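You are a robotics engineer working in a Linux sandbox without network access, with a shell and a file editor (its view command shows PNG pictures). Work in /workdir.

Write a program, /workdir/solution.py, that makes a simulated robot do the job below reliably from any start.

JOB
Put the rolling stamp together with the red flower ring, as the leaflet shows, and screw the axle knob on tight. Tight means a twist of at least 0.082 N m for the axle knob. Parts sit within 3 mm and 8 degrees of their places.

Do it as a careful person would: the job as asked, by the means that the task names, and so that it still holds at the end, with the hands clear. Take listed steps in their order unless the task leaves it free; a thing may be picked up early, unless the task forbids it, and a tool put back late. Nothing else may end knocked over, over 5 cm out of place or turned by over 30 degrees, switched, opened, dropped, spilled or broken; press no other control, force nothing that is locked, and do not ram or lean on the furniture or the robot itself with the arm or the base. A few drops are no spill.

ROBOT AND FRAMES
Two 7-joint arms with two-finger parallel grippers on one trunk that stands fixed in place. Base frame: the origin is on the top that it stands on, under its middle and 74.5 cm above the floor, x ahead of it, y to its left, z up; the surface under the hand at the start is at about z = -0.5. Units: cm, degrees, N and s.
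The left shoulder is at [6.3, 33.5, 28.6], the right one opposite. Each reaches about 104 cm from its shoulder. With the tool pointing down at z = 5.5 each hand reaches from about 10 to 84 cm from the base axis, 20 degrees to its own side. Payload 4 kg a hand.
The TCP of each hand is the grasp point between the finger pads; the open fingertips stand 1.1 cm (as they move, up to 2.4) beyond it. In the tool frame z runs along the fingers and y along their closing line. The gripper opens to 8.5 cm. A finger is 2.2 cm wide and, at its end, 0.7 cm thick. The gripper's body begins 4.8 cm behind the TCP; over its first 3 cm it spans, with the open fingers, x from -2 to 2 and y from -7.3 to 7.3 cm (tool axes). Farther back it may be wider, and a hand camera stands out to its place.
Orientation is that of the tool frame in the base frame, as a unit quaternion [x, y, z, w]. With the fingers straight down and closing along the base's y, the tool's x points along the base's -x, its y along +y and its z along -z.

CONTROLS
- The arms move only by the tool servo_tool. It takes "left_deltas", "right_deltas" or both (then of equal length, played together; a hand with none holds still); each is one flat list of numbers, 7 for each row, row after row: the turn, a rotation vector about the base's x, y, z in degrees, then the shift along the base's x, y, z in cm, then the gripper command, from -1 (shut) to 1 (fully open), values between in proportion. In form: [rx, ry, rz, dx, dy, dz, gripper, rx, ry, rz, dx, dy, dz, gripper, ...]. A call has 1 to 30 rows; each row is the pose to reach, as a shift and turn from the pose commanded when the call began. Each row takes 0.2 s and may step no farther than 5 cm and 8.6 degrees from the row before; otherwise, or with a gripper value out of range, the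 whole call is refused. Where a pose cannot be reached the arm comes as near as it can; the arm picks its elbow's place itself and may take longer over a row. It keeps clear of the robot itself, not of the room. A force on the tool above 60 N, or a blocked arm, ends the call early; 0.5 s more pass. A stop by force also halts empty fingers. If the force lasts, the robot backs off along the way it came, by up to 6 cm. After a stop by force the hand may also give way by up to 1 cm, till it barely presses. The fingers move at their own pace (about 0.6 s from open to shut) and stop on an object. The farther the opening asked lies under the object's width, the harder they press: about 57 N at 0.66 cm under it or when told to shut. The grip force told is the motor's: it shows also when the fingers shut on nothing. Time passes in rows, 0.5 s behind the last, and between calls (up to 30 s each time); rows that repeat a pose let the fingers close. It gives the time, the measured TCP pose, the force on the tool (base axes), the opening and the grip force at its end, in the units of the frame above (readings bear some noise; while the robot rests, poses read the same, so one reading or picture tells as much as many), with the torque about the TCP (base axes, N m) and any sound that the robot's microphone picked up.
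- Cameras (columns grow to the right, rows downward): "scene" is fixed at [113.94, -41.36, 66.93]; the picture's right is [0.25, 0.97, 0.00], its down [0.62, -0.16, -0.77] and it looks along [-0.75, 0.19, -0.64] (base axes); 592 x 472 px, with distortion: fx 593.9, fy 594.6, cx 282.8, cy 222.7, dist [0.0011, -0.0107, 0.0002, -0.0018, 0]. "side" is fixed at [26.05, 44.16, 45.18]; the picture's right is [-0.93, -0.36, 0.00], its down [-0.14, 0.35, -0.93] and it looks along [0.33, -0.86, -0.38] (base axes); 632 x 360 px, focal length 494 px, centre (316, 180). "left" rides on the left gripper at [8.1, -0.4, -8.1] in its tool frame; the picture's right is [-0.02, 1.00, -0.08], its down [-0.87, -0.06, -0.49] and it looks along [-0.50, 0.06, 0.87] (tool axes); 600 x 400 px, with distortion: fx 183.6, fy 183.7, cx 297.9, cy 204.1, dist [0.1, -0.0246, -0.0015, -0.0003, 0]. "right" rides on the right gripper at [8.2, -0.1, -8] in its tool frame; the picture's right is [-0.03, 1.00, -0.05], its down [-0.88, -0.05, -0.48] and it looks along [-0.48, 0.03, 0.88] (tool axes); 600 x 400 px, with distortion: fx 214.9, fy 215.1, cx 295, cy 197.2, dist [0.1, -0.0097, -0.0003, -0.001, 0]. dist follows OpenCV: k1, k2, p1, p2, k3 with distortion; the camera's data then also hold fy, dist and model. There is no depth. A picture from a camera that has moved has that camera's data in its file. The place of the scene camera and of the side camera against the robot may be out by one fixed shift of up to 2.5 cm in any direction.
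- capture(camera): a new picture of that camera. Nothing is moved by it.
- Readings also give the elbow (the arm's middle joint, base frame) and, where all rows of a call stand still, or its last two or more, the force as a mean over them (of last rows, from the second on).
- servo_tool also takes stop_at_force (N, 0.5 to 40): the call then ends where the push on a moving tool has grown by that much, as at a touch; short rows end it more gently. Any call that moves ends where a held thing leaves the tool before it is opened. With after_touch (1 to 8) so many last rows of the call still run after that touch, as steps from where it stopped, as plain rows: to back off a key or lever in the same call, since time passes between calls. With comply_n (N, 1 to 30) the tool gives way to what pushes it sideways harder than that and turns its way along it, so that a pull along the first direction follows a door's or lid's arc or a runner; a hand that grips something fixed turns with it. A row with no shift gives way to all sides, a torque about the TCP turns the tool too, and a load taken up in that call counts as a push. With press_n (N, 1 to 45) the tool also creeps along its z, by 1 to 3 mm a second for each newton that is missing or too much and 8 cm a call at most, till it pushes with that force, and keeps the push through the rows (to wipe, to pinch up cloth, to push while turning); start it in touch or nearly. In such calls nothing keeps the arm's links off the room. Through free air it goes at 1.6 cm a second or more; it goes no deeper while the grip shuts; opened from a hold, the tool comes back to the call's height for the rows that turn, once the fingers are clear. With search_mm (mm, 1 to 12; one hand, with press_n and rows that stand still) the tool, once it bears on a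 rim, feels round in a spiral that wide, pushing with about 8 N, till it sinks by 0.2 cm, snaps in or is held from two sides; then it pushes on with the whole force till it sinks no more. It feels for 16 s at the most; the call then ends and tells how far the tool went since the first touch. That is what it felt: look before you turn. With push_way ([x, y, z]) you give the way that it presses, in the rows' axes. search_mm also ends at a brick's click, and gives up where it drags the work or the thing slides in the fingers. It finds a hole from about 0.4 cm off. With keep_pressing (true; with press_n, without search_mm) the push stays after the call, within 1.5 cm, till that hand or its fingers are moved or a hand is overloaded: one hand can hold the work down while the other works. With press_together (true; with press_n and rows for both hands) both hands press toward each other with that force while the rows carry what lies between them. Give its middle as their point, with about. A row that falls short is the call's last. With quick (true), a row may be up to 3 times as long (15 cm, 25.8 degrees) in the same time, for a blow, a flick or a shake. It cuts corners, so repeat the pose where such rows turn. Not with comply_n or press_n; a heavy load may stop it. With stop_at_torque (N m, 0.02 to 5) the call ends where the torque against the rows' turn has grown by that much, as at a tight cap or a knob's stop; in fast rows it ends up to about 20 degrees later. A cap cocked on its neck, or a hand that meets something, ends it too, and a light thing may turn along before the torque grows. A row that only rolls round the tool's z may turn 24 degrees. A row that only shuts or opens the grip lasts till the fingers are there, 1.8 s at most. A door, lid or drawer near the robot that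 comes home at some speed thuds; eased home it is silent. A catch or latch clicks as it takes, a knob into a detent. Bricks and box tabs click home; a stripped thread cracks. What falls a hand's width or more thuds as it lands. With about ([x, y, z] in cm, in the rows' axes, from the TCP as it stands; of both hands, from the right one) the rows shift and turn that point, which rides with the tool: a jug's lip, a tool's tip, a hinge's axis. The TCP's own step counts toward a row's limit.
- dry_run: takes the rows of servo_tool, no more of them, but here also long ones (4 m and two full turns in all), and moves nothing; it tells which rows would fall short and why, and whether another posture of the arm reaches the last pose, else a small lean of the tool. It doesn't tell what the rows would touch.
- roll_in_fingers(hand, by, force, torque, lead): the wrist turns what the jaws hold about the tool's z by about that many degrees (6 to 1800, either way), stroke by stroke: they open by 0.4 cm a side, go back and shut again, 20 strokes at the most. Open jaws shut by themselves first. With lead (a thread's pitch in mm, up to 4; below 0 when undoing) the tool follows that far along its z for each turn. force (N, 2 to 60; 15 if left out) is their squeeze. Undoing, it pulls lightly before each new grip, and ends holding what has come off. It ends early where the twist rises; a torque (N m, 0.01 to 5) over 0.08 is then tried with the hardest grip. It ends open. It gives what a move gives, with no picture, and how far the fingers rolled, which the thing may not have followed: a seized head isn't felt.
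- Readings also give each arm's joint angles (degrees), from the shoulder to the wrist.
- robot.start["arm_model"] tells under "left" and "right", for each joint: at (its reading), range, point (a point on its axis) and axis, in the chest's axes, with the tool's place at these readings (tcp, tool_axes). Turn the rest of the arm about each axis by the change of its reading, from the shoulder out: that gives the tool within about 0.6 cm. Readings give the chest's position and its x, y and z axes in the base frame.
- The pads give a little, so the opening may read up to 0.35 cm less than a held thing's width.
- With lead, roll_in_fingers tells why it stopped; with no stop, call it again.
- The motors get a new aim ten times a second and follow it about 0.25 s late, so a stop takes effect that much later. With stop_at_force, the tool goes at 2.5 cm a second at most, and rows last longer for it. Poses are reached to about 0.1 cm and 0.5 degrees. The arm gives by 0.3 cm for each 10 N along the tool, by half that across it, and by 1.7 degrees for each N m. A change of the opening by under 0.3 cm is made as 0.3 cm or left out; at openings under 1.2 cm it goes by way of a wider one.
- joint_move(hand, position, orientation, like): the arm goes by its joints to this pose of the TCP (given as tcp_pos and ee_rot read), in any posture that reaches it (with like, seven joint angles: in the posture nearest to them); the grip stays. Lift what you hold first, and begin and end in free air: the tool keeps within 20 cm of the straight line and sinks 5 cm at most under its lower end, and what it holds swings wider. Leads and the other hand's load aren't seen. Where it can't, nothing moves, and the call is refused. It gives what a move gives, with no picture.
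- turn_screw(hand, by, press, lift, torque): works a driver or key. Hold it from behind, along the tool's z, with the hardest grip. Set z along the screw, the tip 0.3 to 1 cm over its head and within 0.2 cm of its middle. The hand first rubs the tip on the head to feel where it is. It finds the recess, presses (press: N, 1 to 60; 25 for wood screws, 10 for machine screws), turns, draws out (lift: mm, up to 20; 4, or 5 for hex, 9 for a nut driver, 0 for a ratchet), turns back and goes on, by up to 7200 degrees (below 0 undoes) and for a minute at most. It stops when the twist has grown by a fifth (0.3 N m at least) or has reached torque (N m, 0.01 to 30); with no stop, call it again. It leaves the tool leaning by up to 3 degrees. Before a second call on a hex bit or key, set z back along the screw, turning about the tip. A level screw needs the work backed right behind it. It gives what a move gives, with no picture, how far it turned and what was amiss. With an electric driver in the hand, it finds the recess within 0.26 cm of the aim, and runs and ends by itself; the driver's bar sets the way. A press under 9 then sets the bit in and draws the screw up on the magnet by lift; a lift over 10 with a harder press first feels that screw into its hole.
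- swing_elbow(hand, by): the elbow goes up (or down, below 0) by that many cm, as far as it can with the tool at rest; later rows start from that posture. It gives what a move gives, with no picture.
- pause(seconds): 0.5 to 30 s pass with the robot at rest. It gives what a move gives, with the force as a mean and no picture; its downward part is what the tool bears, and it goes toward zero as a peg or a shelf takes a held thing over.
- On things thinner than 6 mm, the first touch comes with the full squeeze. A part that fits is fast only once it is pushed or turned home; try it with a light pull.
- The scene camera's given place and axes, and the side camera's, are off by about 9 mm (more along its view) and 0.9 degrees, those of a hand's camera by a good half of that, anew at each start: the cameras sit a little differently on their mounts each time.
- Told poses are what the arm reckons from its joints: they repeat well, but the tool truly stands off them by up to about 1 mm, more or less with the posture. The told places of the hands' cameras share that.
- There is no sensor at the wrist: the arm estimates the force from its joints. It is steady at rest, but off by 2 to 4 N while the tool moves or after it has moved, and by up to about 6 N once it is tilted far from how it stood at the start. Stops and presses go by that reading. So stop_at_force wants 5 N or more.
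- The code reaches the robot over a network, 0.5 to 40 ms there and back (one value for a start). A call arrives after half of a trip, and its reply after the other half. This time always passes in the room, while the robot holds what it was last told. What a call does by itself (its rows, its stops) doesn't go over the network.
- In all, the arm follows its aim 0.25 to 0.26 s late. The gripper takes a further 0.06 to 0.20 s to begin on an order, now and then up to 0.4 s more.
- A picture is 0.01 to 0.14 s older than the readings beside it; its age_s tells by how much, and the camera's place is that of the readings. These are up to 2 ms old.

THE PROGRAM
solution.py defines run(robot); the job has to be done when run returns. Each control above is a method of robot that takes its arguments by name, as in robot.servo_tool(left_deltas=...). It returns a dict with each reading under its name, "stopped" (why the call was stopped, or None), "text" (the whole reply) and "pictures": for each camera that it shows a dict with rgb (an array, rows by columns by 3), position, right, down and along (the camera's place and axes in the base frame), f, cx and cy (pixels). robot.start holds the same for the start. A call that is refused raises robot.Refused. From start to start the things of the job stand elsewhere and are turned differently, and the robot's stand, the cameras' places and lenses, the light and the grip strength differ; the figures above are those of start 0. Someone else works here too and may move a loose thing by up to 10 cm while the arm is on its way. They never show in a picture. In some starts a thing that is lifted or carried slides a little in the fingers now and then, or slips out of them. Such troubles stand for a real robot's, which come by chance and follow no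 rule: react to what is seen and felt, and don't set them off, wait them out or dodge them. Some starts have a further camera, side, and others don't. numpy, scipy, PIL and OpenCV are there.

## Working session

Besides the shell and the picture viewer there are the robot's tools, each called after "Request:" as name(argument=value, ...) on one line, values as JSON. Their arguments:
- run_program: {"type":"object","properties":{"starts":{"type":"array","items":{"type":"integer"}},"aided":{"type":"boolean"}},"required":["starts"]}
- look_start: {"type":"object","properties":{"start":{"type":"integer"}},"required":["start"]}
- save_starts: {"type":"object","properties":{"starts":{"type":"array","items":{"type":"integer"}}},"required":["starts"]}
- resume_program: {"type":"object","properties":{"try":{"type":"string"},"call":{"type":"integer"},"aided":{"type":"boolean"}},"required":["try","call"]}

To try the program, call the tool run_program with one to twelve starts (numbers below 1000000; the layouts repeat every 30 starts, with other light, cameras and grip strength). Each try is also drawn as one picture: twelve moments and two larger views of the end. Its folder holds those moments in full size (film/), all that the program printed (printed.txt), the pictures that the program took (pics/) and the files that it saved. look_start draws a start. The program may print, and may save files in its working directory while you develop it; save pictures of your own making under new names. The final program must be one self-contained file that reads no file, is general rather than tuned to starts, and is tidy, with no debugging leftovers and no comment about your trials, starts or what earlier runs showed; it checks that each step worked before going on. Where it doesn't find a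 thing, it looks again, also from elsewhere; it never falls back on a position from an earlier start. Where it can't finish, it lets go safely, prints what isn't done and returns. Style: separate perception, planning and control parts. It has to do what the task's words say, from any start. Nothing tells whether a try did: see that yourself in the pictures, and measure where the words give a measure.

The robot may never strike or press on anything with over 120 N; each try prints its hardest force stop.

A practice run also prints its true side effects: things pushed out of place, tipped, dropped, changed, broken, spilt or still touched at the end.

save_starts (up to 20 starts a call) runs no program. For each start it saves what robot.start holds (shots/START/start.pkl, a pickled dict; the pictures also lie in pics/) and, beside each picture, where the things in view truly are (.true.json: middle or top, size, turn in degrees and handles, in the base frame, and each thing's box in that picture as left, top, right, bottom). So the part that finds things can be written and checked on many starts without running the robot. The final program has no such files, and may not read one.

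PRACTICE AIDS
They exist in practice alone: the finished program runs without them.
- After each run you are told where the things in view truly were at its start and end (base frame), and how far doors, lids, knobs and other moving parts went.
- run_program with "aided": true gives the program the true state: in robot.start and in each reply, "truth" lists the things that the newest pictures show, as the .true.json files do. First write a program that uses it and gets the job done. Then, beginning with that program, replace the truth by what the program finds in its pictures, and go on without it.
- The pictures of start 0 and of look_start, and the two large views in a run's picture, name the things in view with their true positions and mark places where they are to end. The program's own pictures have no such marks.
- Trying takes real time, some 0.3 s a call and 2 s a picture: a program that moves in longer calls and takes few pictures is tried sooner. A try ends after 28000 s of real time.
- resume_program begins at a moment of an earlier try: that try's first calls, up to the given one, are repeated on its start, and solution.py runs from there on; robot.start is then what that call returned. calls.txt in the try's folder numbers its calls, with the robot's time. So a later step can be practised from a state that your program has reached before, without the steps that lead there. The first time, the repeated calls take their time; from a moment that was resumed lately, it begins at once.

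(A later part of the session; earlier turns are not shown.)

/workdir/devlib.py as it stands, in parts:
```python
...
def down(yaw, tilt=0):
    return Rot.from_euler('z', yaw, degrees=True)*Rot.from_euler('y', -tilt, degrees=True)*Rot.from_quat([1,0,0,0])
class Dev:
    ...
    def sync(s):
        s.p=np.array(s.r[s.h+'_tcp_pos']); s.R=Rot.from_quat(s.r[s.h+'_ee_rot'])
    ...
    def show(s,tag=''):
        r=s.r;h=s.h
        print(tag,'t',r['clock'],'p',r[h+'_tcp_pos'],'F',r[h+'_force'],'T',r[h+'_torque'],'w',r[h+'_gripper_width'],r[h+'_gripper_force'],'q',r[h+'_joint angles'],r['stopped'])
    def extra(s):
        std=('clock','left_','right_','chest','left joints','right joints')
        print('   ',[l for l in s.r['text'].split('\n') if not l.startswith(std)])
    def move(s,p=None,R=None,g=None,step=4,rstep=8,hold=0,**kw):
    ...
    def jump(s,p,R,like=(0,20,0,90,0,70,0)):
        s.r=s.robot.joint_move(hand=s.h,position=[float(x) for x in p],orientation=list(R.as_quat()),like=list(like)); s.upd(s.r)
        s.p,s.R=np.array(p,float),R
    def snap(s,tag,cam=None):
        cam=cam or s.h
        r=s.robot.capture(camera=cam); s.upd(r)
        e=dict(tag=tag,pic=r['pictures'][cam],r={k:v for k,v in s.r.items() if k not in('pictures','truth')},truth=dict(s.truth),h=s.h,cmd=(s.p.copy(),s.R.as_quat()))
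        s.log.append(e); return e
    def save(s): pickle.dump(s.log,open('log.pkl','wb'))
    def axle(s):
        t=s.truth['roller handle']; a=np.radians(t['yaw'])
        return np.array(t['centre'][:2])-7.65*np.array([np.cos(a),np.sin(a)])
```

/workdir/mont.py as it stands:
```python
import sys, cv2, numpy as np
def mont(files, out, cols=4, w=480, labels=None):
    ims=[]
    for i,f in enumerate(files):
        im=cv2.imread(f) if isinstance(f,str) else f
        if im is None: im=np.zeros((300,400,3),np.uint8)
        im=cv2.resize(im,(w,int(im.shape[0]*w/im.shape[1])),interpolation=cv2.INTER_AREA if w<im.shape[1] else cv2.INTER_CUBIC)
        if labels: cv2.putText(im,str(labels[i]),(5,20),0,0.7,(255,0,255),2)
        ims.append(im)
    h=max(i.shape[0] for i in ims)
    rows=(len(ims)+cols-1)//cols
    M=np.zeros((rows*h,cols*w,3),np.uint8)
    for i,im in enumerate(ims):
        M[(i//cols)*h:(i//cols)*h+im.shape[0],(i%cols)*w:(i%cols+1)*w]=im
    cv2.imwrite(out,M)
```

```bash
cd /workdir; cat runs/006_start9/printed.txt | grep -v "^    \[\]" | cut -c1-200 | head -36; tail -5 runs/005_start9/calls.txt
```

```text
['stopped', 'text', 'clock', 'left_tcp_pos', 'left_ee_rot', 'left_force', 'left_torque', 'left_gripper_width', 'left_gripper_force', 'left_joint angles', 'left_elbow', 'right_tcp_pos', 'right_ee_rot',
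start t 110.6 p [57.8, 28.17, 9.65] F [0.0, -1.6, 0.1] T [0.3, 0.12, 0.14] w 2.72 18.2 q [5.2, 40.9, -0.1, 88.1, 0.1, 50.9, -5.3] None
       [57.7, 28.3, 7.7] 132.0 0 handle [51.0, 24.6, 3.7] -152.0
resync t 127.8 p [57.96, 28.07, 9.66] F [-3.3, 0.8, 7.5] T [0.28, 0.17, 0.08] w 2.72 18.7 q [5.8, 41.3, 0.5, 87.3, 0.1, 51.7, -6.5] None
    ['the left tool went since the first touch: [0.16, -0.07, 0.02]']
       [57.9, 28.2, 7.7] 134.0 2 handle [52.1, 23.1, 3.9] -138.0
resync t 129.2 p [57.95, 28.03, 9.64] F [-3.4, 0.9, 11.4] T [-0.02, 0.11, 0.11] w 2.72 18.2 q [-0.1, 41.7, -9.3, 87.4, 8.3, 51.5, 23.0] None
       [57.9, 28.2, 7.7] 98.0 1 handle [52.0, 23.3, 3.8] -140.0
resync t 130.7 p [58.01, 28.08, 9.63] F [-1.5, 1.8, 9.7] T [-0.11, 0.47, 0.02] w 2.72 18.7 q [-5.9, 43.0, -18.8, 87.1, 16.1, 52.5, 52.0] None
       [58.0, 28.2, 7.7] 63.0 1 handle [51.8, 23.7, 3.8] -143.0
resync t 132.2 p [57.98, 28.17, 9.6] F [-4.1, 1.7, 8.7] T [0.16, 0.18, 0.06] w 2.72 18.4 q [-11.3, 44.9, -28.1, 86.8, 23.8, 54.4, 81.3] None
       [58.0, 28.3, 7.6] 28.0 1 handle [51.8, 23.8, 3.7] -144.0
resync t 133.7 p [58.0, 28.16, 9.58] F [-4.2, 0.9, 9.9] T [0.31, 0.14, 0.1] w 2.72 18.9 q [-15.4, 47.2, -36.5, 86.5, 31.6, 57.0, 109.7] None
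       [58.0, 28.3, 7.6] -6.0 1 handle [51.8, 23.8, 3.7] -144.0
open t 135.7 p [57.98, 28.16, 9.59] F [-0.1, -1.6, -0.9] T [0.29, -0.08, 0.13] w 3.84 0.1 q [-15.3, 47.2, -36.5, 86.4, 31.6, 57.2, 109.8] None
       [57.9, 28.3, 7.6] -6.0 0 handle [51.7, 23.9, 3.7] -144.0
resync t 137.5 p [57.96, 28.05, 9.06] F [0.5, 0.0, 0.1] T [-0.03, -0.07, 0.12] w 3.84 0.1 q [32.6, 48.8, 48.2, 89.6, -40.4, 59.9, 46.3] None
       [57.9, 28.3, 7.6] -6.0 0 handle [51.7, 23.9, 3.7] -144.0
shut t 141.9 p [58.0, 28.05, 9.01] F [0.7, 0.6, -0.4] T [-0.15, 0.07, 0.09] w 2.72 27.3 q [40.5, 58.2, 68.3, 89.7, -56.3, 71.7, -62.5] None
       [57.9, 28.3, 7.6] -6.0 0 handle [51.7, 23.9, 3.7] -144.0
resync t 144.0 p [57.94, 28.09, 9.01] F [-5.3, 1.9, 10.6] T [-0.09, 0.01, 0.08] w 2.72 27.1 q [35.3, 51.6, 54.6, 89.0, -45.2, 63.8, -10.0] None
       [58.1, 28.3, 7.6] -66.0 1 handle [51.8, 24.0, 3.8] -145.0
resync t 146.1 p [58.0, 28.26, 8.97] F [-2.8, 3.3, 7.2] T [0.03, -0.01, 0.07] w 2.72 27.1 q [27.5, 46.1, 38.5, 88.8, -32.2, 56.7, 40.4] None
       [58.1, 28.3, 7.6] -126.0 1 handle [51.7, 24.2, 3.7] -147.0
resync t 148.2 p [58.18, 28.37, 8.96] F [2.3, 5.8, 10.8] T [-0.14, 0.47, 0.1] w 2.72 27.5 q [17.5, 42.9, 21.0, 88.0, -17.7, 52.5, 89.0] None
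       [58.2, 28.3, 7.6] 174.0 0 handle [51.7, 24.2, 3.7] -148.0
resync t 150.3 p [58.33, 28.35, 8.95] F [3.4, 2.8, 8.6] T [0.14, 0.58, 0.0] w 2.68 27.1 q [6.8, 41.9, 2.9, 87.6, -2.2, 50.3, 136.6] None
       [58.1, 28.3, 7.5] 114.0 0 handle [51.7, 24.2, 3.7] -148.0
open t 152.3 p [58.32, 28.35, 8.95] F [1.6, -0.6, -0.9] T [0.08, 0.28, 0.02] w 3.8 0.0 q [6.7, 41.9, 2.7, 87.5, -2.2, 50.4, 136.8] None
       [58.1, 28.3, 7.5] 114.0 0 handle [51.6, 24.2, 3.7] -148.0
resync t 154.6 p [57.99, 28.02, 8.3] F [0.5, 1.7, -0.4] T [-0.24, 0.13, 0.08] w 3.8 0.1 q [36.9, 53.7, 58.1, 89.8, -49.1, 64.8, 52.7] None
       [58.1, 28.3, 7.5] 114.0 0 handle [51.6, 24.2, 3.7] -148.0
shut t 159.4 p [58.01, 28.03, 8.39] F [0.6, 0.6, -1.7] T [-0.11, 0.16, 0.06] w 2.68 21.1 q [40.4, 58.8, 68.1, 89.9, -57.0, 71.2, -62.4] None
       [58.0, 28.3, 7.5] 114.0 0 handle [51.5, 24.2, 3.7] -148.0
resync t 161.5 p [57.97, 28.08, 8.36] F [-3.7, 1.4, 9.1] T [-0.07, 0.18, 0.13] w 2.68 21.2 q [35.3, 52.0, 54.4, 89.8, -46.2, 62.8, -9.3] None
       [58.0, 28.3, 7.5] 54.0 0 handle [51.5, 24.2, 3.8] -148.0
93 106.0 s capture
94 107.1 s servo_tool
95 107.2 s capture
96 109.5 s servo_tool
97 109.6 s capture
```

```bash
cd /workdir; cat > solution.py <<'E'
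import sys; sys.path.insert(0,'/workdir')
from devlib import *
x,idx=pickle.load(open('/workdir/meas.pkl','rb'))
ext=lambda w: 2.43-5.7+np.sqrt(5.7**2-((w-1.3)/2)**2)
G=lambda w: w/4.25-1
def run(robot):
    d=Dev(robot,'left'); z0=0.40
    d.jump([50,30,28],down(0))
    def tr(*names):
        d.snap('t'); print('      ',[(n,d.truth[n]['centre'],d.truth[n]['yaw'],d.truth[n]['tilt']) for n in names+('roller handle',)])
    ax=np.array([57.72,28.18])
    for name,w,h,low,sq in [('spacer',2.12,1.0,0.2,0.4),('roller drum',4.2,3.1,1.4,0.4),('flower ring',5.25,2.6,1.2,0.4),('side disc',2.2,1.2,0.45,0.4),('axle knob',2.8,1.3,0.25,0.4)]:
        off=low+ext(w); yaw=-60 if name=='spacer' else 0
        for k in range(3):
            c=np.array(d.truth[name]['centre'][:2])
            d.move([c[0],c[1],13-2*k],down(yaw),g=G(w+1.6)); d.snap('a'); print(name,k,d.truth[name]['centre'])
        c=np.array(d.truth[name]['centre'][:2])
        d.move([c[0],c[1],z0+off+0.5]); d.move([c[0],c[1],z0+off],hold=1); d.snap(name+' pre')
        d.move(g=G(w-sq),hold=5); d.show(name+' grip'); d.snap(name+' grip')
        e=np.array(d.r['left_tcp_pos'][:2])-c
        d.move([c[0],c[1],z0+6.65+off+1.0]); d.show('lift')
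        d.move([ax[0],ax[1],z0+6.65+off+1.0],down(0)); d.move([ax[0],ax[1],z0+6.65+off+0.3],hold=1); d.show('over')
        goal={'spacer':0.5,'roller drum':1.5,'flower ring':1.9,'side disc':4.6,'axle knob':6.3}[name]
        d.move([d.p[0],d.p[1],z0+goal+off-0.5],step=0.3,stop_at_force=6); print('foot z',d.r['left_tcp_pos'][2]-off-z0)
        if name=='axle knob': break
        if d.r['left_tcp_pos'][2]-off-z0>goal+0.4:
            d.move(hold=3,press_n=10,search_mm=3); print('foot z',d.r['left_tcp_pos'][2]-off-z0)
        d.move(d.p+[0,0,0.05],g=G(w+1.0),hold=4)
        d.move([d.p[0],d.p[1],13]); tr(name); ax=np.array(d.truth[name]['centre'][:2])*0.5+ax*0.5 if name!='flower ring' else ax
    tr('axle knob')
    d.save()
E
```

```text
(no output)
```

Request:
run_program(starts=[9], aided=true)

```text
start 9: the program ran to its end; ended at 98 s after 91 calls; force stops 0; side effects: roller nut is still touched; picture: runs/007_start9/film.png
truly, at the start (base frame, cm): roller handle middle [51.2, 24.1, 3.7], turned -147.0 degrees; spacer middle [65.7, 26.5, 0.9], turned 113.0 degrees; roller drum middle [71.4, 36.0, 1.9], turned -125.0 degrees; flower ring middle [34.1, 29.6, 1.7], turned 38.0 degrees; side disc middle [54.1, 10.7, 1.0], turned 56.0 degrees; axle knob middle [51.0, 32.9, 1.0], turned 131.0 degrees; rolling stamp leaflet middle [53.8, -5.0, 13.0], turned -174.0 degrees; project board middle [54.3, 22.2, 0.0], turned -172.0 degrees
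truly, at the end (base frame, cm): roller handle middle [51.2, 24.0, 3.7], turned -147.0 degrees; spacer middle [66.2, 26.7, 0.9], turned 113.0 degrees; roller drum middle [62.3, 27.7, 2.2], turned -125.0 degrees; flower ring middle [62.3, 27.7, 2.4], turned 33.0 degrees; side disc middle [62.1, 27.2, 4.4], turned 57.0 degrees; axle knob middle [62.1, 27.5, 6.8], turned 133.0 degrees; project board middle [54.3, 22.2, 0.0], turned -172.0 degrees; dot ring middle [72.1, 17.5, 1.7], turned -172.0 degrees; rolling stamp leaflet middle [53.8, -5.0, 13.0], turned -174.0 degrees
 touch: [0.08, 0.01, -0.75]', 'stopped in row 4 (left hand): it sank and bears again, or is held from two sides; the commanded pose is now the measured one']
foot z 3.2530966906067955
       [('flower ring', [62.2, 27.7, 4.4], 36.0, 19), ('roller handle', [51.2, 24.0, 3.7], -147.0, 0)]
side disc 0 [54.1, 10.7, 1.0]
side disc 1 [54.1, 10.7, 1.0]
side disc 2 [54.1, 10.7, 1.0]
side disc grip t 72.8 p [54.1, 10.75, 3.22] F [0.2, -0.2, 1.2] T [0.07, -0.12, 0.24] w 2.2 23.3 q [25.8, 47.8, 1.7, 88.2, -1.6, 44.1, -23.7] None
lift t 73.7 p [54.11, 10.71, 10.89] F [-0.8, 0.5, -1.4] T [-0.1, -0.04, -0.07] w 2.2 23.3 q [25.9, 41.0, 1.9, 85.0, -1.3, 54.1, -23.9] None
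over t 76.2 p [62.02, 27.45, 10.24] F [1.5, 0.6, -0.3] T [-0.08, 0.13, 0.14] w 2.2 23.1 q [6.3, 45.2, 1.4, 77.7, -1.1, 57.1, -4.7] None
resync t 78.0 p [62.03, 27.37, 9.11] F [-0.7, -1.1, 2.1] T [0.08, -0.12, 0.08] w 2.2 24.0 q [6.0, 45.9, 1.1, 78.6, -1.4, 55.2, -4.4] stopped in row 7 (left hand): the force on the tool changed by as much as was asked; the commanded pose now lies on the row's line, as far along as the tool got
    ["stopped in row 7 (left hand): the force on the tool changed by as much as was asked; the commanded pose now lies on the row's line, as far along as the tool got"]
foot z 5.847790922537255
resync t 83.7 p [62.12, 27.11, 6.68] F [-0.2, 1.1, 1.3] T [-0.03, 0.04, 0.1] w 2.2 23.4 q [5.6, 48.5, 0.6, 78.4, -1.9, 53.6, -3.7] stopped in row 4 (left hand): it sank and bears again, or is held from two sides; the commanded pose is now the measured one
    ['the left tool went since the first touch: [0.06, -0.21, -2.43]', 'stopped in row 4 (left hand): it sank and bears again, or is held from two sides; the commanded pose is now the measured one']
foot z 3.4177909225372565
       [('side disc', [62.1, 27.2, 4.4], 57.0, 6), ('roller handle', [51.2, 24.0, 3.7], -147.0, 0)]
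axle knob 0 [51.0, 32.9, 1.0]
axle knob 1 [51.0, 32.9, 1.0]
axle knob 2 [51.0, 32.9, 1.0]
axle knob grip t 93.1 p [50.97, 32.97, 3.04] F [0.0, -0.1, 1.8] T [0.0, 0.07, 0.2] w 2.72 21.3 q [0.2, 41.2, 0.7, 105.3, -1.0, 33.6, 1.0] None
lift t 94.2 p [51.0, 32.95, 10.73] F [0.5, 0.3, -1.5] T [0.29, 0.08, -0.04] w 2.72 21.2 q [0.3, 32.8, 0.8, 102.2, -0.8, 45.0, 0.8] None
over t 96.4 p [62.11, 27.35, 10.0] F [1.1, -1.7, -0.3] T [0.32, 0.02, 0.19] w 2.72 21.2 q [6.2, 45.6, 1.2, 77.3, -1.2, 57.3, -4.7] None
foot z 5.7995575394487915
       [('axle knob', [62.1, 27.5, 6.8], 133.0, 0), ('roller handle', [51.2, 24.0, 3.7], -147.0, 0)]
```

```bash
cd /workdir; cat runs/007_start9/printed.txt | grep -v '^    \["stopped' | sed -E 's/ q \[[^]]*\]//' | cut -c1-180; tail -4 runs/007_start9/calls.txt
```

```text
spacer 0 [65.7, 26.5, 0.9]
spacer 1 [65.7, 26.5, 0.9]
spacer 2 [65.7, 26.5, 0.9]
resync t 13.3 p [66.01, 26.65, 3.52] F [2.5, -0.7, 7.0] T [0.38, -0.13, 0.2] w 3.8 2.2 None
    []
spacer grip t 15.2 p [66.07, 26.62, 3.82] F [1.6, 0.8, 12.3] T [0.29, -0.02, 0.09] w 1.72 1.2 None
resync t 16.4 p [65.33, 26.37, 10.16] F [-0.6, -0.6, -0.4] T [0.2, -0.07, -0.03] w 1.68 0.1 None
    []
lift t 16.4 p [65.33, 26.37, 10.16] F [-0.6, -0.6, -0.4] T [0.2, -0.07, -0.03] w 1.68 0.1 None
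over t 19.4 p [57.78, 28.15, 9.96] F [-0.6, -0.2, -0.7] T [0.16, 0.06, 0.24] w 1.68 0.0 None
resync t 25.1 p [57.86, 28.18, 3.36] F [0.8, 0.3, 1.2] T [0.03, 0.17, 0.21] w 1.68 0.0 stopped in row 24 (left hand): the force on the tool changed by as much as was asked; the com
foot z 0.34476473661819307
       [('spacer', [66.2, 26.7, 0.9], 113.0, 0), ('roller handle', [51.2, 24.1, 3.7], -147.0, 0)]
roller drum 0 [71.4, 36.0, 1.9]
roller drum 1 [71.4, 36.0, 1.9]
roller drum 2 [71.4, 36.0, 1.9]
roller drum grip t 35.2 p [71.29, 36.0, 4.0] F [-0.4, -1.8, -0.4] T [0.43, -0.05, 0.13] w 4.12 18.8 None
lift t 36.2 p [71.23, 35.97, 11.69] F [1.5, 1.4, -1.2] T [-0.08, 0.11, 0.15] w 4.12 18.7 None
over t 38.4 p [61.9, 27.39, 10.96] F [1.3, -0.4, 1.2] T [0.07, 0.13, 0.29] w 4.12 18.8 None
foot z 0.9675141723538191
       [('roller drum', [62.1, 27.5, 2.2], -124.0, 6), ('roller handle', [51.2, 24.1, 3.7], -147.0, 0)]
flower ring 0 [34.1, 29.6, 1.7]
flower ring 1 [34.1, 29.6, 1.7]
flower ring 2 [34.1, 29.6, 1.7]
flower ring grip t 53.3 p [34.04, 29.6, 3.71] F [-0.8, 0.8, 1.2] T [0.08, -0.2, 0.2] w 4.88 1.6 None
lift t 54.2 p [33.97, 29.62, 11.31] F [0.2, 1.0, 0.8] T [0.07, -0.04, -0.08] w 4.92 1.6 None
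over t 57.3 p [61.92, 27.47, 10.62] F [-1.6, -0.5, -1.3] T [0.29, -0.17, 0.09] w 4.92 1.2 None
resync t 60.1 p [62.02, 27.48, 7.85] F [0.2, -0.6, -0.4] T [0.22, -0.01, 0.12] w 4.88 1.1 stopped in row 12 (left hand): the force on the tool changed by as much as was asked; the 
foot z 4.173096690606795
resync t 63.1 p [62.11, 27.44, 6.93] F [-0.2, -0.1, -0.9] T [0.15, -0.03, 0.23] w 4.88 0.7 stopped in row 4 (left hand): it sank and bears again, or is held from two sides; the com
    ['the left tool went since the first touch: [0.08, 0.01, -0.75]', 'stopped in row 4 (left hand): it sank and bears again, or is held from two sides; the commanded pose is now t
foot z 3.2530966906067955
       [('flower ring', [62.2, 27.7, 4.4], 36.0, 19), ('roller handle', [51.2, 24.0, 3.7], -147.0, 0)]
side disc 0 [54.1, 10.7, 1.0]
side disc 1 [54.1, 10.7, 1.0]
side disc 2 [54.1, 10.7, 1.0]
side disc grip t 72.8 p [54.1, 10.75, 3.22] F [0.2, -0.2, 1.2] T [0.07, -0.12, 0.24] w 2.2 23.3 None
lift t 73.7 p [54.11, 10.71, 10.89] F [-0.8, 0.5, -1.4] T [-0.1, -0.04, -0.07] w 2.2 23.3 None
over t 76.2 p [62.02, 27.45, 10.24] F [1.5, 0.6, -0.3] T [-0.08, 0.13, 0.14] w 2.2 23.1 None
resync t 78.0 p [62.03, 27.37, 9.11] F [-0.7, -1.1, 2.1] T [0.08, -0.12, 0.08] w 2.2 24.0 stopped in row 7 (left hand): the force on the tool changed by as much as was asked; the c
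foot z 5.847790922537255
resync t 83.7 p [62.12, 27.11, 6.68] F [-0.2, 1.1, 1.3] T [-0.03, 0.04, 0.1] w 2.2 23.4 stopped in row 4 (left hand): it sank and bears again, or is held from two sides; the comman
    ['the left tool went since the first touch: [0.06, -0.21, -2.43]', 'stopped in row 4 (left hand): it sank and bears again, or is held from two sides; the commanded pose is now 
foot z 3.4177909225372565
       [('side disc', [62.1, 27.2, 4.4], 57.0, 6), ('roller handle', [51.2, 24.0, 3.7], -147.0, 0)]
axle knob 0 [51.0, 32.9, 1.0]
axle knob 1 [51.0, 32.9, 1.0]
axle knob 2 [51.0, 32.9, 1.0]
axle knob grip t 93.1 p [50.97, 32.97, 3.04] F [0.0, -0.1, 1.8] T [0.0, 0.07, 0.2] w 2.72 21.3 None
lift t 94.2 p [51.0, 32.95, 10.73] F [0.5, 0.3, -1.5] T [0.29, 0.08, -0.04] w 2.72 21.2 None
over t 96.4 p [62.11, 27.35, 10.0] F [1.1, -1.7, -0.3] T [0.32, 0.02, 0.19] w 2.72 21.2 None
foot z 5.7995575394487915
       [('axle knob', [62.1, 27.5, 6.8], 133.0, 0), ('roller handle', [51.2, 24.0, 3.7], -147.0, 0)]
88 95.5 s servo_tool
89 96.4 s servo_tool
90 97.7 s servo_tool
91 97.8 s capture
```

```bash
cd /workdir; python3 -c "
from mont import *
import pickle
L=pickle.load(open('runs/007_start9/log.pkl','rb'))
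sel=[2,3,4,15,16,17]
for i in sel: print(L[i]['tag'],L[i]['r']['left_tcp_pos'],L[i]['r']['left_ee_rot'],L[i]['r']['left_joint angles'],L[i]['cmd'][0],L[i]['r']['stopped'])
ims=[L[i]['pic']['rgb'][...,::-1].copy() for i in sel]
mont(ims,'v/b.png',cols=3,w=600,labels=[L[i]['tag'] for i in sel])
"; ls runs/007_start9/film
```

```text
a [65.67, 26.52, 9.02] [0.866, -0.499, -0.001, 0.002] [0.0, 51.7, -12.5, 67.7, 11.0, 61.9, 46.8] [65.7 26.5  9. ] None
spacer pre [66.01, 26.65, 3.52] [0.867, -0.499, 0.004, -0.004] [0.4, 55.8, -11.6, 70.2, 12.0, 54.6, 46.0] [66.01 26.65  3.52] None
spacer grip [66.07, 26.62, 3.82] [0.867, -0.499, 0.004, -0.004] [0.3, 55.6, -11.7, 70.1, 12.0, 54.9, 46.0] [66.01 26.65  3.52] None
flower ring pre [34.03, 29.59, 3.67] [1.0, 0.002, 0.003, -0.001] [7.4, 29.6, 0.7, 137.0, -0.9, 13.2, -6.1] [34.1        29.6         3.67690331] None
flower ring grip [34.04, 29.6, 3.71] [1.0, 0.002, 0.003, -0.001] [7.4, 29.5, 0.7, 137.0, -0.9, 13.3, -6.1] [34.1        29.6         3.67690331] None
t [62.11, 27.43, 12.97] [1.0, 0.002, 0.001, 0.003] [6.2, 43.2, 1.6, 75.9, -1.6, 60.8, -4.4] [62.11 27.44 13.  ] None
00_0s.png
01_13s.png
02_18s.png
03_30s.png
04_36s.png
05_48s.png
06_54s.png
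07_66s.png
08_71s.png
09_84s.png
10_89s.png
11_98s.png
```

View /workdir/v/b.png

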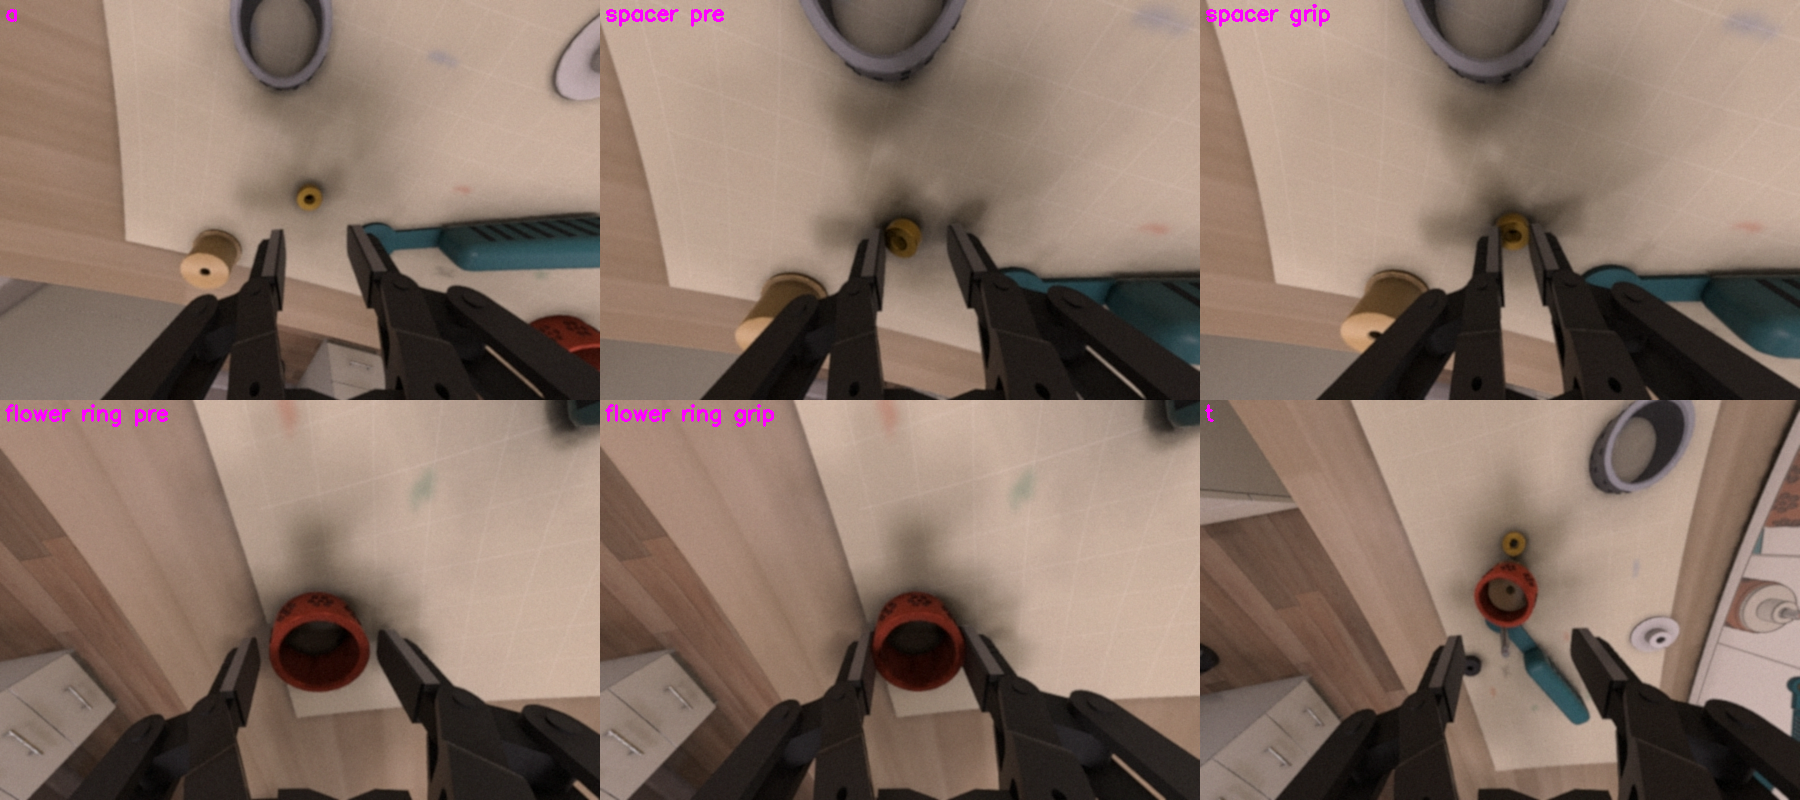

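View /workdir/runs/007_start9/film.png

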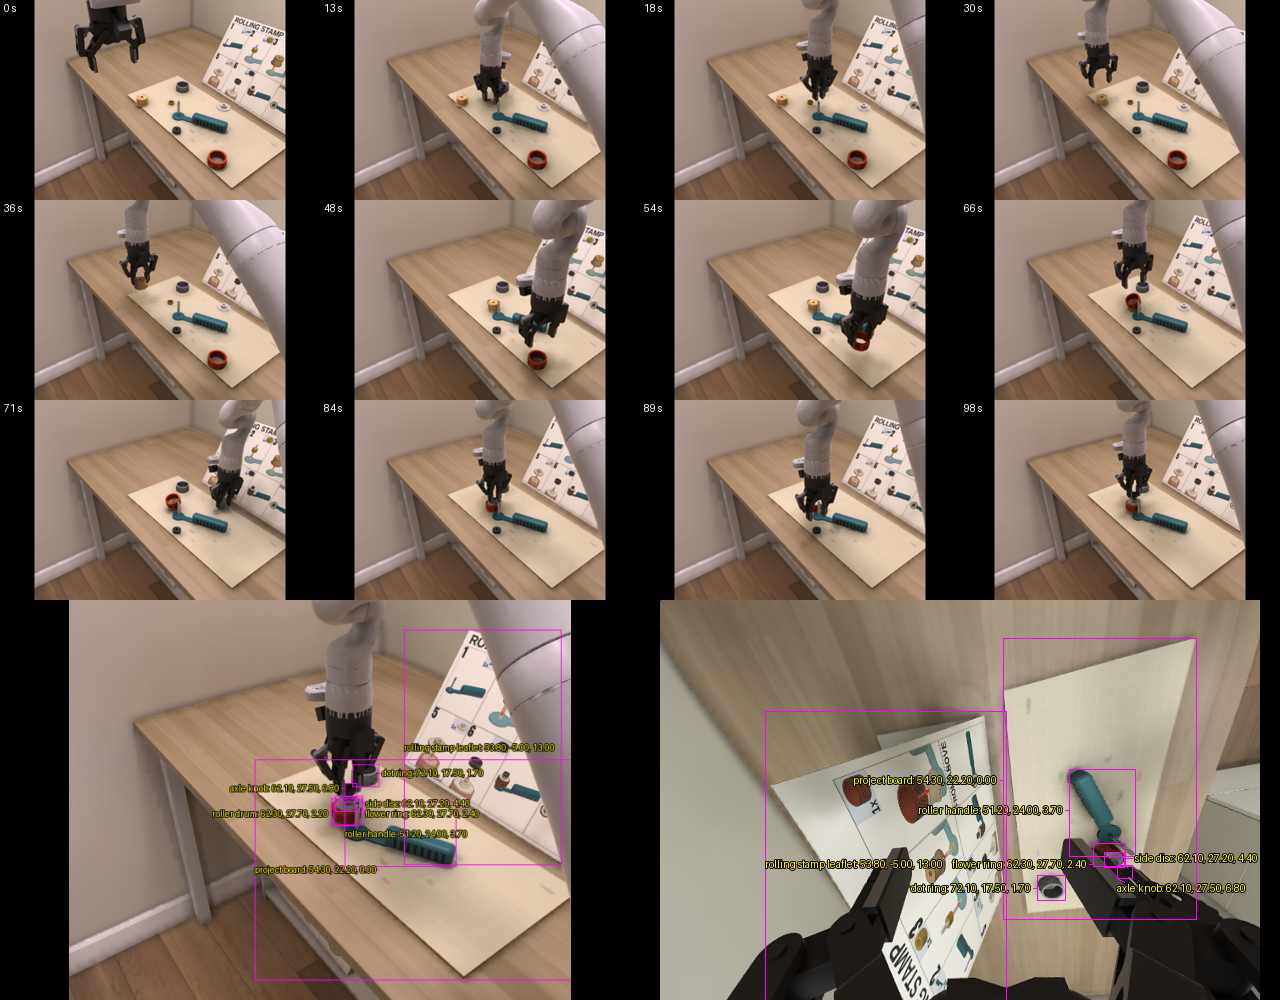

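```bash
cd /workdir; head -12 runs/007_start9/calls.txt; cat > solution.py <<'E'
import sys; sys.path.insert(0,'/workdir')
from devlib import *
G=lambda w: w/4.25-1
def run(robot):
    d=Dev(robot,'left'); d.g=G(3.72); d.p=np.array([65.7,26.5,9]); d.R=down(-60)
    for z in (8,7,6,5,4.5,4,3.5,3.05):
        d.move([65.7,26.5,z],step=0.5); d.snap('a'); print(z,d.r['left_tcp_pos'],d.truth['spacer']['centre'],d.truth['spacer']['tilt'])
    for k in range(3):
        c=d.truth['spacer']['centre']
        d.move([c[0],c[1],9],step=1); d.move([c[0],c[1],3.5],step=(1.5,3,4)[k]); d.snap('a'); print('fast',d.r['left_tcp_pos'],d.truth['spacer']['centre'],d.truth['spacer']['tilt'])
    d.move([c[0],c[1],14],step=1)
    for step in (1,2,4,4.9):
        for p in ([45,30,14],[45,30,24],[45,30,14],[66,26,14],[66,40,14],[66,26,14]):
            d.move(p,step=step); print(step,p,(np.array(d.r['left_tcp_pos'])-p).round(2),d.r['clock'])
E
```

```text
1 7.8 s joint_move
2 9.9 s servo_tool
3 9.9 s capture
4 10.7 s servo_tool
5 10.7 s capture
6 11.4 s servo_tool
7 11.4 s capture
8 12.4 s servo_tool
9 13.3 s servo_tool
10 13.3 s capture
11 15.2 s servo_tool
12 15.3 s capture
```

Request:
resume_program(try="runs/007_start9", call=6, aided=true)

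```text
start 9: the program ran to its end; ended at 87 s after 50 calls; force stops 0; side effects: none; picture: runs/008_start9/film.png
truly, at the start (base frame, cm): roller handle middle [51.2, 24.1, 3.7], turned -147.0 degrees; spacer middle [65.7, 26.5, 0.9], turned 113.0 degrees; roller drum middle [71.4, 36.0, 1.9], turned -125.0 degrees; flower ring middle [34.1, 29.6, 1.7], turned 38.0 degrees; side disc middle [54.1, 10.7, 1.0], turned 56.0 degrees; axle knob middle [51.0, 32.9, 1.0], turned 131.0 degrees; rolling stamp leaflet middle [53.8, -5.0, 13.0], turned -174.0 degrees; project board middle [54.3, 22.2, 0.0], turned -172.0 degrees
truly, at the end (base frame, cm): roller handle middle [51.2, 24.1, 3.7], turned -147.0 degrees; spacer middle [72.6, 30.3, 0.9], turned 110.0 degrees; roller drum middle [71.4, 36.0, 1.9], turned -125.0 degrees; flower ring middle [34.1, 29.6, 1.7], turned 38.0 degrees; side disc middle [54.1, 10.7, 1.0], turned 56.0 degrees; axle knob middle [51.0, 32.9, 1.0], turned 131.0 degrees; dot ring middle [72.1, 17.5, 1.7], turned -172.0 degrees; project board middle [54.3, 22.2, 0.0], turned -172.0 degrees; rolling stamp leaflet middle [53.8, -5.0, 13.0], turned -174.0 degrees
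8 [65.68, 26.53, 7.98] [65.7, 26.5, 0.9] 0
7 [65.75, 26.5, 6.99] [68.8, 28.2, 0.9] 0
6 [65.7, 26.53, 5.93] [72.6, 30.3, 0.9] 0
5 [65.65, 26.55, 4.96] [72.6, 30.3, 0.9] 0
4.5 [65.69, 26.51, 4.47] [72.6, 30.3, 0.9] 0
4 [65.73, 26.49, 3.99] [72.6, 30.3, 0.9] 0
3.5 [65.69, 26.47, 3.49] [72.6, 30.3, 0.9] 0
3.05 [65.72, 26.47, 3.06] [72.6, 30.3, 0.9] 0
fast [72.6, 30.3, 3.47] [72.6, 30.3, 0.9] 0
fast [72.58, 30.3, 3.56] [72.6, 30.3, 0.9] 0
fast [72.62, 30.27, 3.51] [72.6, 30.3, 0.9] 0
1 [45, 30, 14] [-0.04  0.03  0.01] 37.8
1 [45, 30, 24] [0.   0.06 0.03] 40.5
1 [45, 30, 14] [-0.03 -0.02 -0.05] 43.2
1 [66, 26, 14] [ 0.   -0.07  0.02] 48.1
1 [66, 40, 14] [ 0.01 -0.05  0.03] 51.7
1 [66, 26, 14] [-0.01  0.02 -0.02] 55.2
2 [45, 30, 14] [-0.04  0.05  0.05] 57.9
2 [45, 30, 24] [-0.03  0.01  0.09] 59.6
2 [45, 30, 14] [-0.01  0.03 -0.01] 61.4
2 [66, 26, 14] [ 0.07 -0.01  0.02] 64.1
2 [66, 40, 14] [ 0.   -0.01  0.03] 66.2
2 [66, 26, 14] [ 0.01  0.   -0.05] 68.3
4 [45, 30, 14] [-0.03  0.    0.01] 70.0
4 [45, 30, 24] [-0.02 -0.02  0.06] 71.3
4 [45, 30, 14] [-0.03 -0.03 -0.02] 72.6
4 [66, 26, 14] [-0.05  0.   -0.06] 74.3
4 [66, 40, 14] [-0.07  0.01 -0.04] 75.7
4 [66, 26, 14] [0.04 0.08 0.04] 77.7
4.9 [45, 30, 14] [ 0.12 -0.08  0.04] 80.0
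4.9 [45, 30, 24] [ 0.06 -0.05 -0.01] 81.1
4.9 [45, 30, 14] [-0.03  0.   -0.03] 83.0
4.9 [66, 26, 14] [ 0.   -0.01 -0.05] 84.7
4.9 [66, 40, 14] [ 0.05 -0.02  0.02] 85.8
4.9 [66, 26, 14] [0.06 0.06 0.04] 86.9
```

```bash
cd /workdir; cat > solution.py <<'E'
import sys; sys.path.insert(0,'/workdir')
from devlib import *
ext=lambda w: 2.43-5.7+np.sqrt(5.7**2-((w-1.3)/2)**2)
G=lambda w: w/4.25-1
def run(robot):
    d=Dev(robot,'left'); z0=0.40
    d.jump([50,30,28],down(0))
    def tr(*names):
        d.snap('t'); print('      ',[(n,d.truth[n]['centre'],d.truth[n]['yaw'],d.truth[n]['tilt']) for n in names+('roller handle',)])
    ax=np.array([57.72,28.18])
    for name,w,h,low,sq in [('spacer',2.12,1.0,0.2,0.4),('roller drum',4.2,3.1,1.4,0.4),('flower ring',5.3,2.6,1.2,0.15),('side disc',2.2,1.2,0.45,0.4),('axle knob',2.8,1.3,0.25,0.4)]:
        off=low+ext(w); yaw=0
        c=np.array(d.truth[name]['centre'][:2])
        d.move([c[0],c[1],13],down(yaw),g=G(w+1.6)); d.move([c[0],c[1],z0+h+3.5]); 
        for k in range(3):
            d.snap('a'); c=np.array(d.truth[name]['centre'][:2]); d.move([c[0],c[1],z0+h+3.5],down(-60 if name=='spacer' and c[0]<62 else 0),hold=2)
        d.move([c[0],c[1],z0+off],step=1,hold=1); d.snap(name+' pre')
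        d.move(g=G(w-sq),hold=5); d.show(name+' grip'); d.snap(name+' grip')
        e=np.array(d.r['left_tcp_pos'][:2])-c
        d.move([c[0],c[1],z0+6.65+off+1.0]); d.show('lift')
        d.move([ax[0]-4,ax[1],z0+6.65+off+1.0],down(0)); d.snap(name+' look'); d.move([ax[0],ax[1],z0+6.65+off+0.3],hold=1); d.show('over')
        goal={'spacer':0.5,'roller drum':1.5,'flower ring':1.9,'side disc':4.6,'axle knob':6.3}[name]
        d.move([d.p[0],d.p[1],z0+goal+off-0.2],step=0.3,stop_at_force=6); print('foot z',d.r['left_tcp_pos'][2]-off-z0)
        if name=='axle knob': break
        if d.r['left_tcp_pos'][2]-off-z0>goal+0.4:
            d.move(hold=3,press_n=10,search_mm=3); print('foot z',d.r['left_tcp_pos'][2]-off-z0)
        d.snap(name+' down')
        d.move(d.p+[0,0,0.05],g=G(w+1.0),hold=4)
        d.move([d.p[0],d.p[1],13]); tr(name)
        if name in('spacer','roller drum'): ax=np.array(d.truth[name]['centre'][:2])*0.5+ax*0.5
    tr('axle knob')
    d.save()
E
```

```text
(no output)
```

Request:
run_program(starts=[9], aided=true)

```text
start 9: the program ran to its end; ended at 132 s after 106 calls; force stops 0; side effects: roller nut is still touched; picture: runs/009_start9/film.png
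truly, at the start (base frame, cm): roller handle middle [51.2, 24.1, 3.7], turned -147.0 degrees; spacer middle [65.7, 26.5, 0.9], turned 113.0 degrees; roller drum middle [71.4, 36.0, 1.9], turned -125.0 degrees; flower ring middle [34.1, 29.6, 1.7], turned 38.0 degrees; side disc middle [54.1, 10.7, 1.0], turned 56.0 degrees; axle knob middle [51.0, 32.9, 1.0], turned 131.0 degrees; rolling stamp leaflet middle [53.8, -5.0, 13.0], turned -174.0 degrees; project board middle [54.3, 22.2, 0.0], turned -172.0 degrees
truly, at the end (base frame, cm): roller handle middle [50.7, 24.9, 3.8], turned -150.0 degrees; spacer middle [57.4, 28.8, 1.4], turned 89.0 degrees; roller drum middle [57.4, 28.7, 3.5], turned -130.0 degrees; flower ring middle [57.4, 28.8, 3.6], turned 27.0 degrees; side disc middle [57.4, 28.7, 5.6], turned 53.0 degrees; axle knob middle [57.4, 28.7, 7.7], turned 133.0 degrees; project board middle [54.4, 22.2, 0.0], turned -172.0 degrees; dot ring middle [72.1, 17.5, 1.7], turned -172.0 degrees; rolling stamp leaflet middle [53.8, -5.0, 13.0], turned -174.0 degrees
 0)]
side disc grip t 103.3 p [54.03, 10.72, 3.29] F [0.8, 1.0, 1.6] T [0.05, 0.04, 0.24] w 2.2 27.7 q [25.8, 47.7, 1.5, 88.4, -1.2, 43.9, -24.0] None
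lift t 104.3 p [54.09, 10.7, 10.98] F [2.2, -0.3, -2.2] T [0.15, 0.3, 0.0] w 2.2 27.1 q [25.9, 40.8, 1.6, 85.1, -1.0, 54.0, -24.2] None
over t 108.5 p [57.37, 28.44, 10.2] F [1.4, 0.7, 2.9] T [-0.17, 0.21, 0.13] w 2.2 27.5 q [5.8, 39.9, 1.2, 88.9, -0.6, 51.1, -4.6] None
resync t 109.9 p [57.3, 28.48, 9.84] F [-0.3, 0.7, 2.2] T [-0.02, 0.02, 0.18] w 2.2 26.8 q [5.8, 40.2, 1.2, 89.2, -0.6, 50.5, -4.6] stopped in row 4 (left hand): the force on the tool changed by as much as was asked; the commanded pose now lies on the row's line, as far along as the tool got
    ["stopped in row 4 (left hand): the force on the tool changed by as much as was asked; the commanded pose now lies on the row's line, as far along as the tool got"]
foot z 6.577790922537256
resync t 113.8 p [57.24, 28.52, 7.89] F [0.3, 0.7, 0.7] T [0.0, -0.04, 0.11] w 2.2 27.3 q [5.8, 41.7, 1.2, 90.5, -0.7, 47.5, -4.5] stopped in row 4 (left hand): it sank and bears again, or is held from two sides; the commanded pose is now the measured one
    ['the left tool went since the first touch: [-0.07, 0.04, -1.94]', 'stopped in row 4 (left hand): it sank and bears again, or is held from two sides; the commanded pose is now the measured one']
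foot z 4.627790922537256
       [('side disc', [57.3, 28.6, 5.6], 56.0, 0), ('roller handle', [50.8, 24.5, 3.7], -147.0, 0)]
axle knob grip t 126.8 p [51.03, 32.88, 3.01] F [0.5, 0.8, -2.1] T [-0.1, 0.03, 0.08] w 2.72 18.6 q [0.3, 41.3, 0.6, 105.3, -1.0, 33.6, 0.9] None
lift t 128.5 p [50.99, 32.9, 10.6] F [-0.9, -1.3, -0.3] T [0.25, -0.16, 0.07] w 2.72 18.3 q [0.4, 33.0, 0.7, 102.3, -0.7, 44.9, 0.7] None
over t 131.3 p [57.35, 28.58, 10.02] F [1.2, 1.9, 0.0] T [-0.35, 0.22, 0.15] w 2.72 18.7 q [5.3, 40.2, 1.0, 88.7, -1.0, 51.3, -4.0] None
resync t 132.4 p [57.41, 28.58, 9.66] F [-0.7, 1.3, 0.2] T [-0.2, -0.05, 0.16] w 2.72 19.1 q [5.4, 40.4, 1.1, 89.1, -0.9, 50.4, -4.1] stopped in row 3 (left hand): the force on the tool changed by as much as was asked; the commanded pose now lies on the row's line, as far along as the tool got
    ["stopped in row 3 (left hand): the force on the tool changed by as much as was asked; the commanded pose now lies on the row's line, as far along as the tool got"]
foot z 6.629557539448792
       [('axle knob', [57.4, 28.7, 7.7], 133.0, 0), ('roller handle', [50.7, 24.9, 3.8], -150.0, 0)]
```

```bash
cd /workdir; cat runs/009_start9/printed.txt | grep -v '^    \["stopped' | sed -E 's/ q \[[^]]*\]//' | cut -c1-150; tail -3 runs/009_start9/calls.txt
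```

```text
spacer grip t 18.8 p [65.7, 26.51, 3.01] F [0.9, 0.1, 1.5] T [0.02, 0.2, 0.26] w 2.12 27.5 None
lift t 19.8 p [65.69, 26.52, 10.74] F [1.2, 0.0, -0.2] T [0.11, 0.06, -0.05] w 2.12 27.9 None
over t 22.3 p [57.68, 28.17, 9.99] F [0.0, 0.6, -1.5] T [-0.05, -0.05, 0.02] w 2.12 27.1 None
resync t 23.6 p [57.71, 28.15, 9.49] F [1.4, -0.7, 1.2] T [0.17, 0.18, 0.09] w 2.12 27.4 stopped in row 4 (left hand): the force on the tool changed b
foot z 6.474764736618193
resync t 44.3 p [57.33, 28.51, 3.39] F [-1.2, -4.7, 11.8] T [0.37, 0.06, 0.06] w 2.12 26.6 None
    ['the left tool went since the first touch: [-0.46, 0.34, -0.1]']
foot z 0.3747647366181933
resync t 47.8 p [57.13, 28.91, 12.49] F [0.8, -0.5, -0.4] T [0.23, 0.19, 0.01] w 3.12 0.1 None
    []
       [('spacer', [57.4, 28.6, 1.4], 108.0, 0), ('roller handle', [51.0, 24.4, 3.7], -147.0, 0)]
roller drum grip t 57.0 p [71.41, 35.94, 3.98] F [1.5, -0.8, 0.9] T [0.31, 0.24, 0.18] w 4.12 20.4 None
lift t 58.0 p [71.44, 35.94, 11.65] F [1.8, -1.3, -0.8] T [0.24, 0.2, 0.04] w 4.12 20.8 None
over t 60.8 p [57.6, 28.33, 10.9] F [-0.3, -0.9, 0.6] T [0.11, -0.02, -0.02] w 4.12 21.1 None
resync t 62.1 p [57.66, 28.3, 10.62] F [0.3, 0.6, 1.5] T [-0.01, 0.15, 0.09] w 4.12 20.5 stopped in row 4 (left hand): the force on the tool changed b
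foot z 6.577514172353818
resync t 70.4 p [57.21, 28.5, 5.42] F [-1.0, 0.4, -0.2] T [0.1, -0.18, 0.15] w 4.12 20.3 stopped in row 4 (left hand): it sank and bears again, or is 
    ['the left tool went since the first touch: [-0.44, 0.16, -5.18]', 'stopped in row 4 (left hand): it sank and bears again, or is held from two sid
foot z 1.3775141723538193
       [('roller drum', [57.2, 28.6, 3.4], -125.0, 0), ('roller handle', [50.8, 24.4, 3.7], -146.0, 0)]
flower ring grip t 83.1 p [33.23, 24.39, 3.69] F [1.7, -0.6, 0.0] T [-0.01, 0.08, 0.13] w 5.2 1.0 None
lift t 84.0 p [33.16, 24.38, 11.33] F [0.2, 0.5, -0.5] T [0.01, 0.05, -0.05] w 5.2 1.0 None
over t 86.9 p [57.39, 28.45, 10.58] F [-0.6, -0.2, -1.0] T [0.01, 0.14, 0.1] w 5.2 1.1 None
resync t 91.3 p [57.43, 28.48, 5.58] F [-0.5, 0.2, 1.6] T [-0.02, 0.12, 0.24] w 5.24 4.5 stopped in row 18 (left hand): the force on the tool changed 
foot z 1.912397541966993
       [('flower ring', [57.4, 28.6, 3.6], 37.0, 0), ('roller handle', [50.8, 24.4, 3.7], -147.0, 0)]
side disc grip t 103.3 p [54.03, 10.72, 3.29] F [0.8, 1.0, 1.6] T [0.05, 0.04, 0.24] w 2.2 27.7 None
lift t 104.3 p [54.09, 10.7, 10.98] F [2.2, -0.3, -2.2] T [0.15, 0.3, 0.0] w 2.2 27.1 None
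over t 108.5 p [57.37, 28.44, 10.2] F [1.4, 0.7, 2.9] T [-0.17, 0.21, 0.13] w 2.2 27.5 None
resync t 109.9 p [57.3, 28.48, 9.84] F [-0.3, 0.7, 2.2] T [-0.02, 0.02, 0.18] w 2.2 26.8 stopped in row 4 (left hand): the force on the tool changed b
foot z 6.577790922537256
resync t 113.8 p [57.24, 28.52, 7.89] F [0.3, 0.7, 0.7] T [0.0, -0.04, 0.11] w 2.2 27.3 stopped in row 4 (left hand): it sank and bears again, or is h
    ['the left tool went since the first touch: [-0.07, 0.04, -1.94]', 'stopped in row 4 (left hand): it sank and bears again, or is held from two sid
foot z 4.627790922537256
       [('side disc', [57.3, 28.6, 5.6], 56.0, 0), ('roller handle', [50.8, 24.5, 3.7], -147.0, 0)]
axle knob grip t 126.8 p [51.03, 32.88, 3.01] F [0.5, 0.8, -2.1] T [-0.1, 0.03, 0.08] w 2.72 18.6 None
lift t 128.5 p [50.99, 32.9, 10.6] F [-0.9, -1.3, -0.3] T [0.25, -0.16, 0.07] w 2.72 18.3 None
over t 131.3 p [57.35, 28.58, 10.02] F [1.2, 1.9, 0.0] T [-0.35, 0.22, 0.15] w 2.72 18.7 None
resync t 132.4 p [57.41, 28.58, 9.66] F [-0.7, 1.3, 0.2] T [-0.2, -0.05, 0.16] w 2.72 19.1 stopped in row 3 (left hand): the force on the tool changed
foot z 6.629557539448792
       [('axle knob', [57.4, 28.7, 7.7], 133.0, 0), ('roller handle', [50.7, 24.9, 3.8], -150.0, 0)]
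104 131.3 s servo_tool
105 132.4 s servo_tool
106 132.4 s capture
```

```bash
cd /workdir; cat > solution.py <<'E'
import sys; sys.path.insert(0,'/workdir')
from devlib import *
G=lambda w: w/4.25-1
def run(robot):
    d=Dev(robot,'left'); d.g=G(2.4); z0=0.4
    e=Dev(robot,'right')
    def tr():
        d.snap('t'); print('      ',d.truth['axle knob']['centre'],d.truth['axle knob']['yaw'],d.truth['axle knob']['tilt'],'handle',d.truth['roller handle']['centre'],d.truth['roller handle']['yaw'])
    d.move(d.p+[0,0,1.0]); tr()
    t=d.truth['roller handle']; ax=d.axle(); a=np.radians(t['yaw']); u=np.array([np.cos(a),np.sin(a)])
    g=ax+14.5*u; R=down(t['yaw']+180,45)
    e.jump([25,-5,35],down(60,30),like=[40,20,0,90,0,60,0]); e.show()
    p=np.array([g[0],g[1],z0+2.9])
    e.move(p+[-4*u[0]*-1,-4*u[1]*-1,12],R,g=G(5.5),step=2); e.show(); e.snap('h')
    e.move(p,R,step=1,hold=1); e.show(); e.snap('h')
    e.move(g=G(1.5),hold=6); e.show('held'); e.snap('h'); tr()
    d.snap('scene','scene')
    c=np.array(d.truth['side disc']['centre'][:2])
    d.move([c[0]+0.03,c[1]-0.08,d.p[2]],hold=1); d.move(d.p-[0,0,1.6],step=0.2,stop_at_force=5); tr()
    for k in range(8):
        d.r=robot.roll_in_fingers(hand='left',by=480,force=15,torque=0.07,lead=1.25); d.sync(); d.show('roll'); d.extra(); tr()
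        print('     right',d.r['right_force'],d.r['right_torque'])
    d.log+=e.log
    d.save()
E
```

```text
(no output)
```

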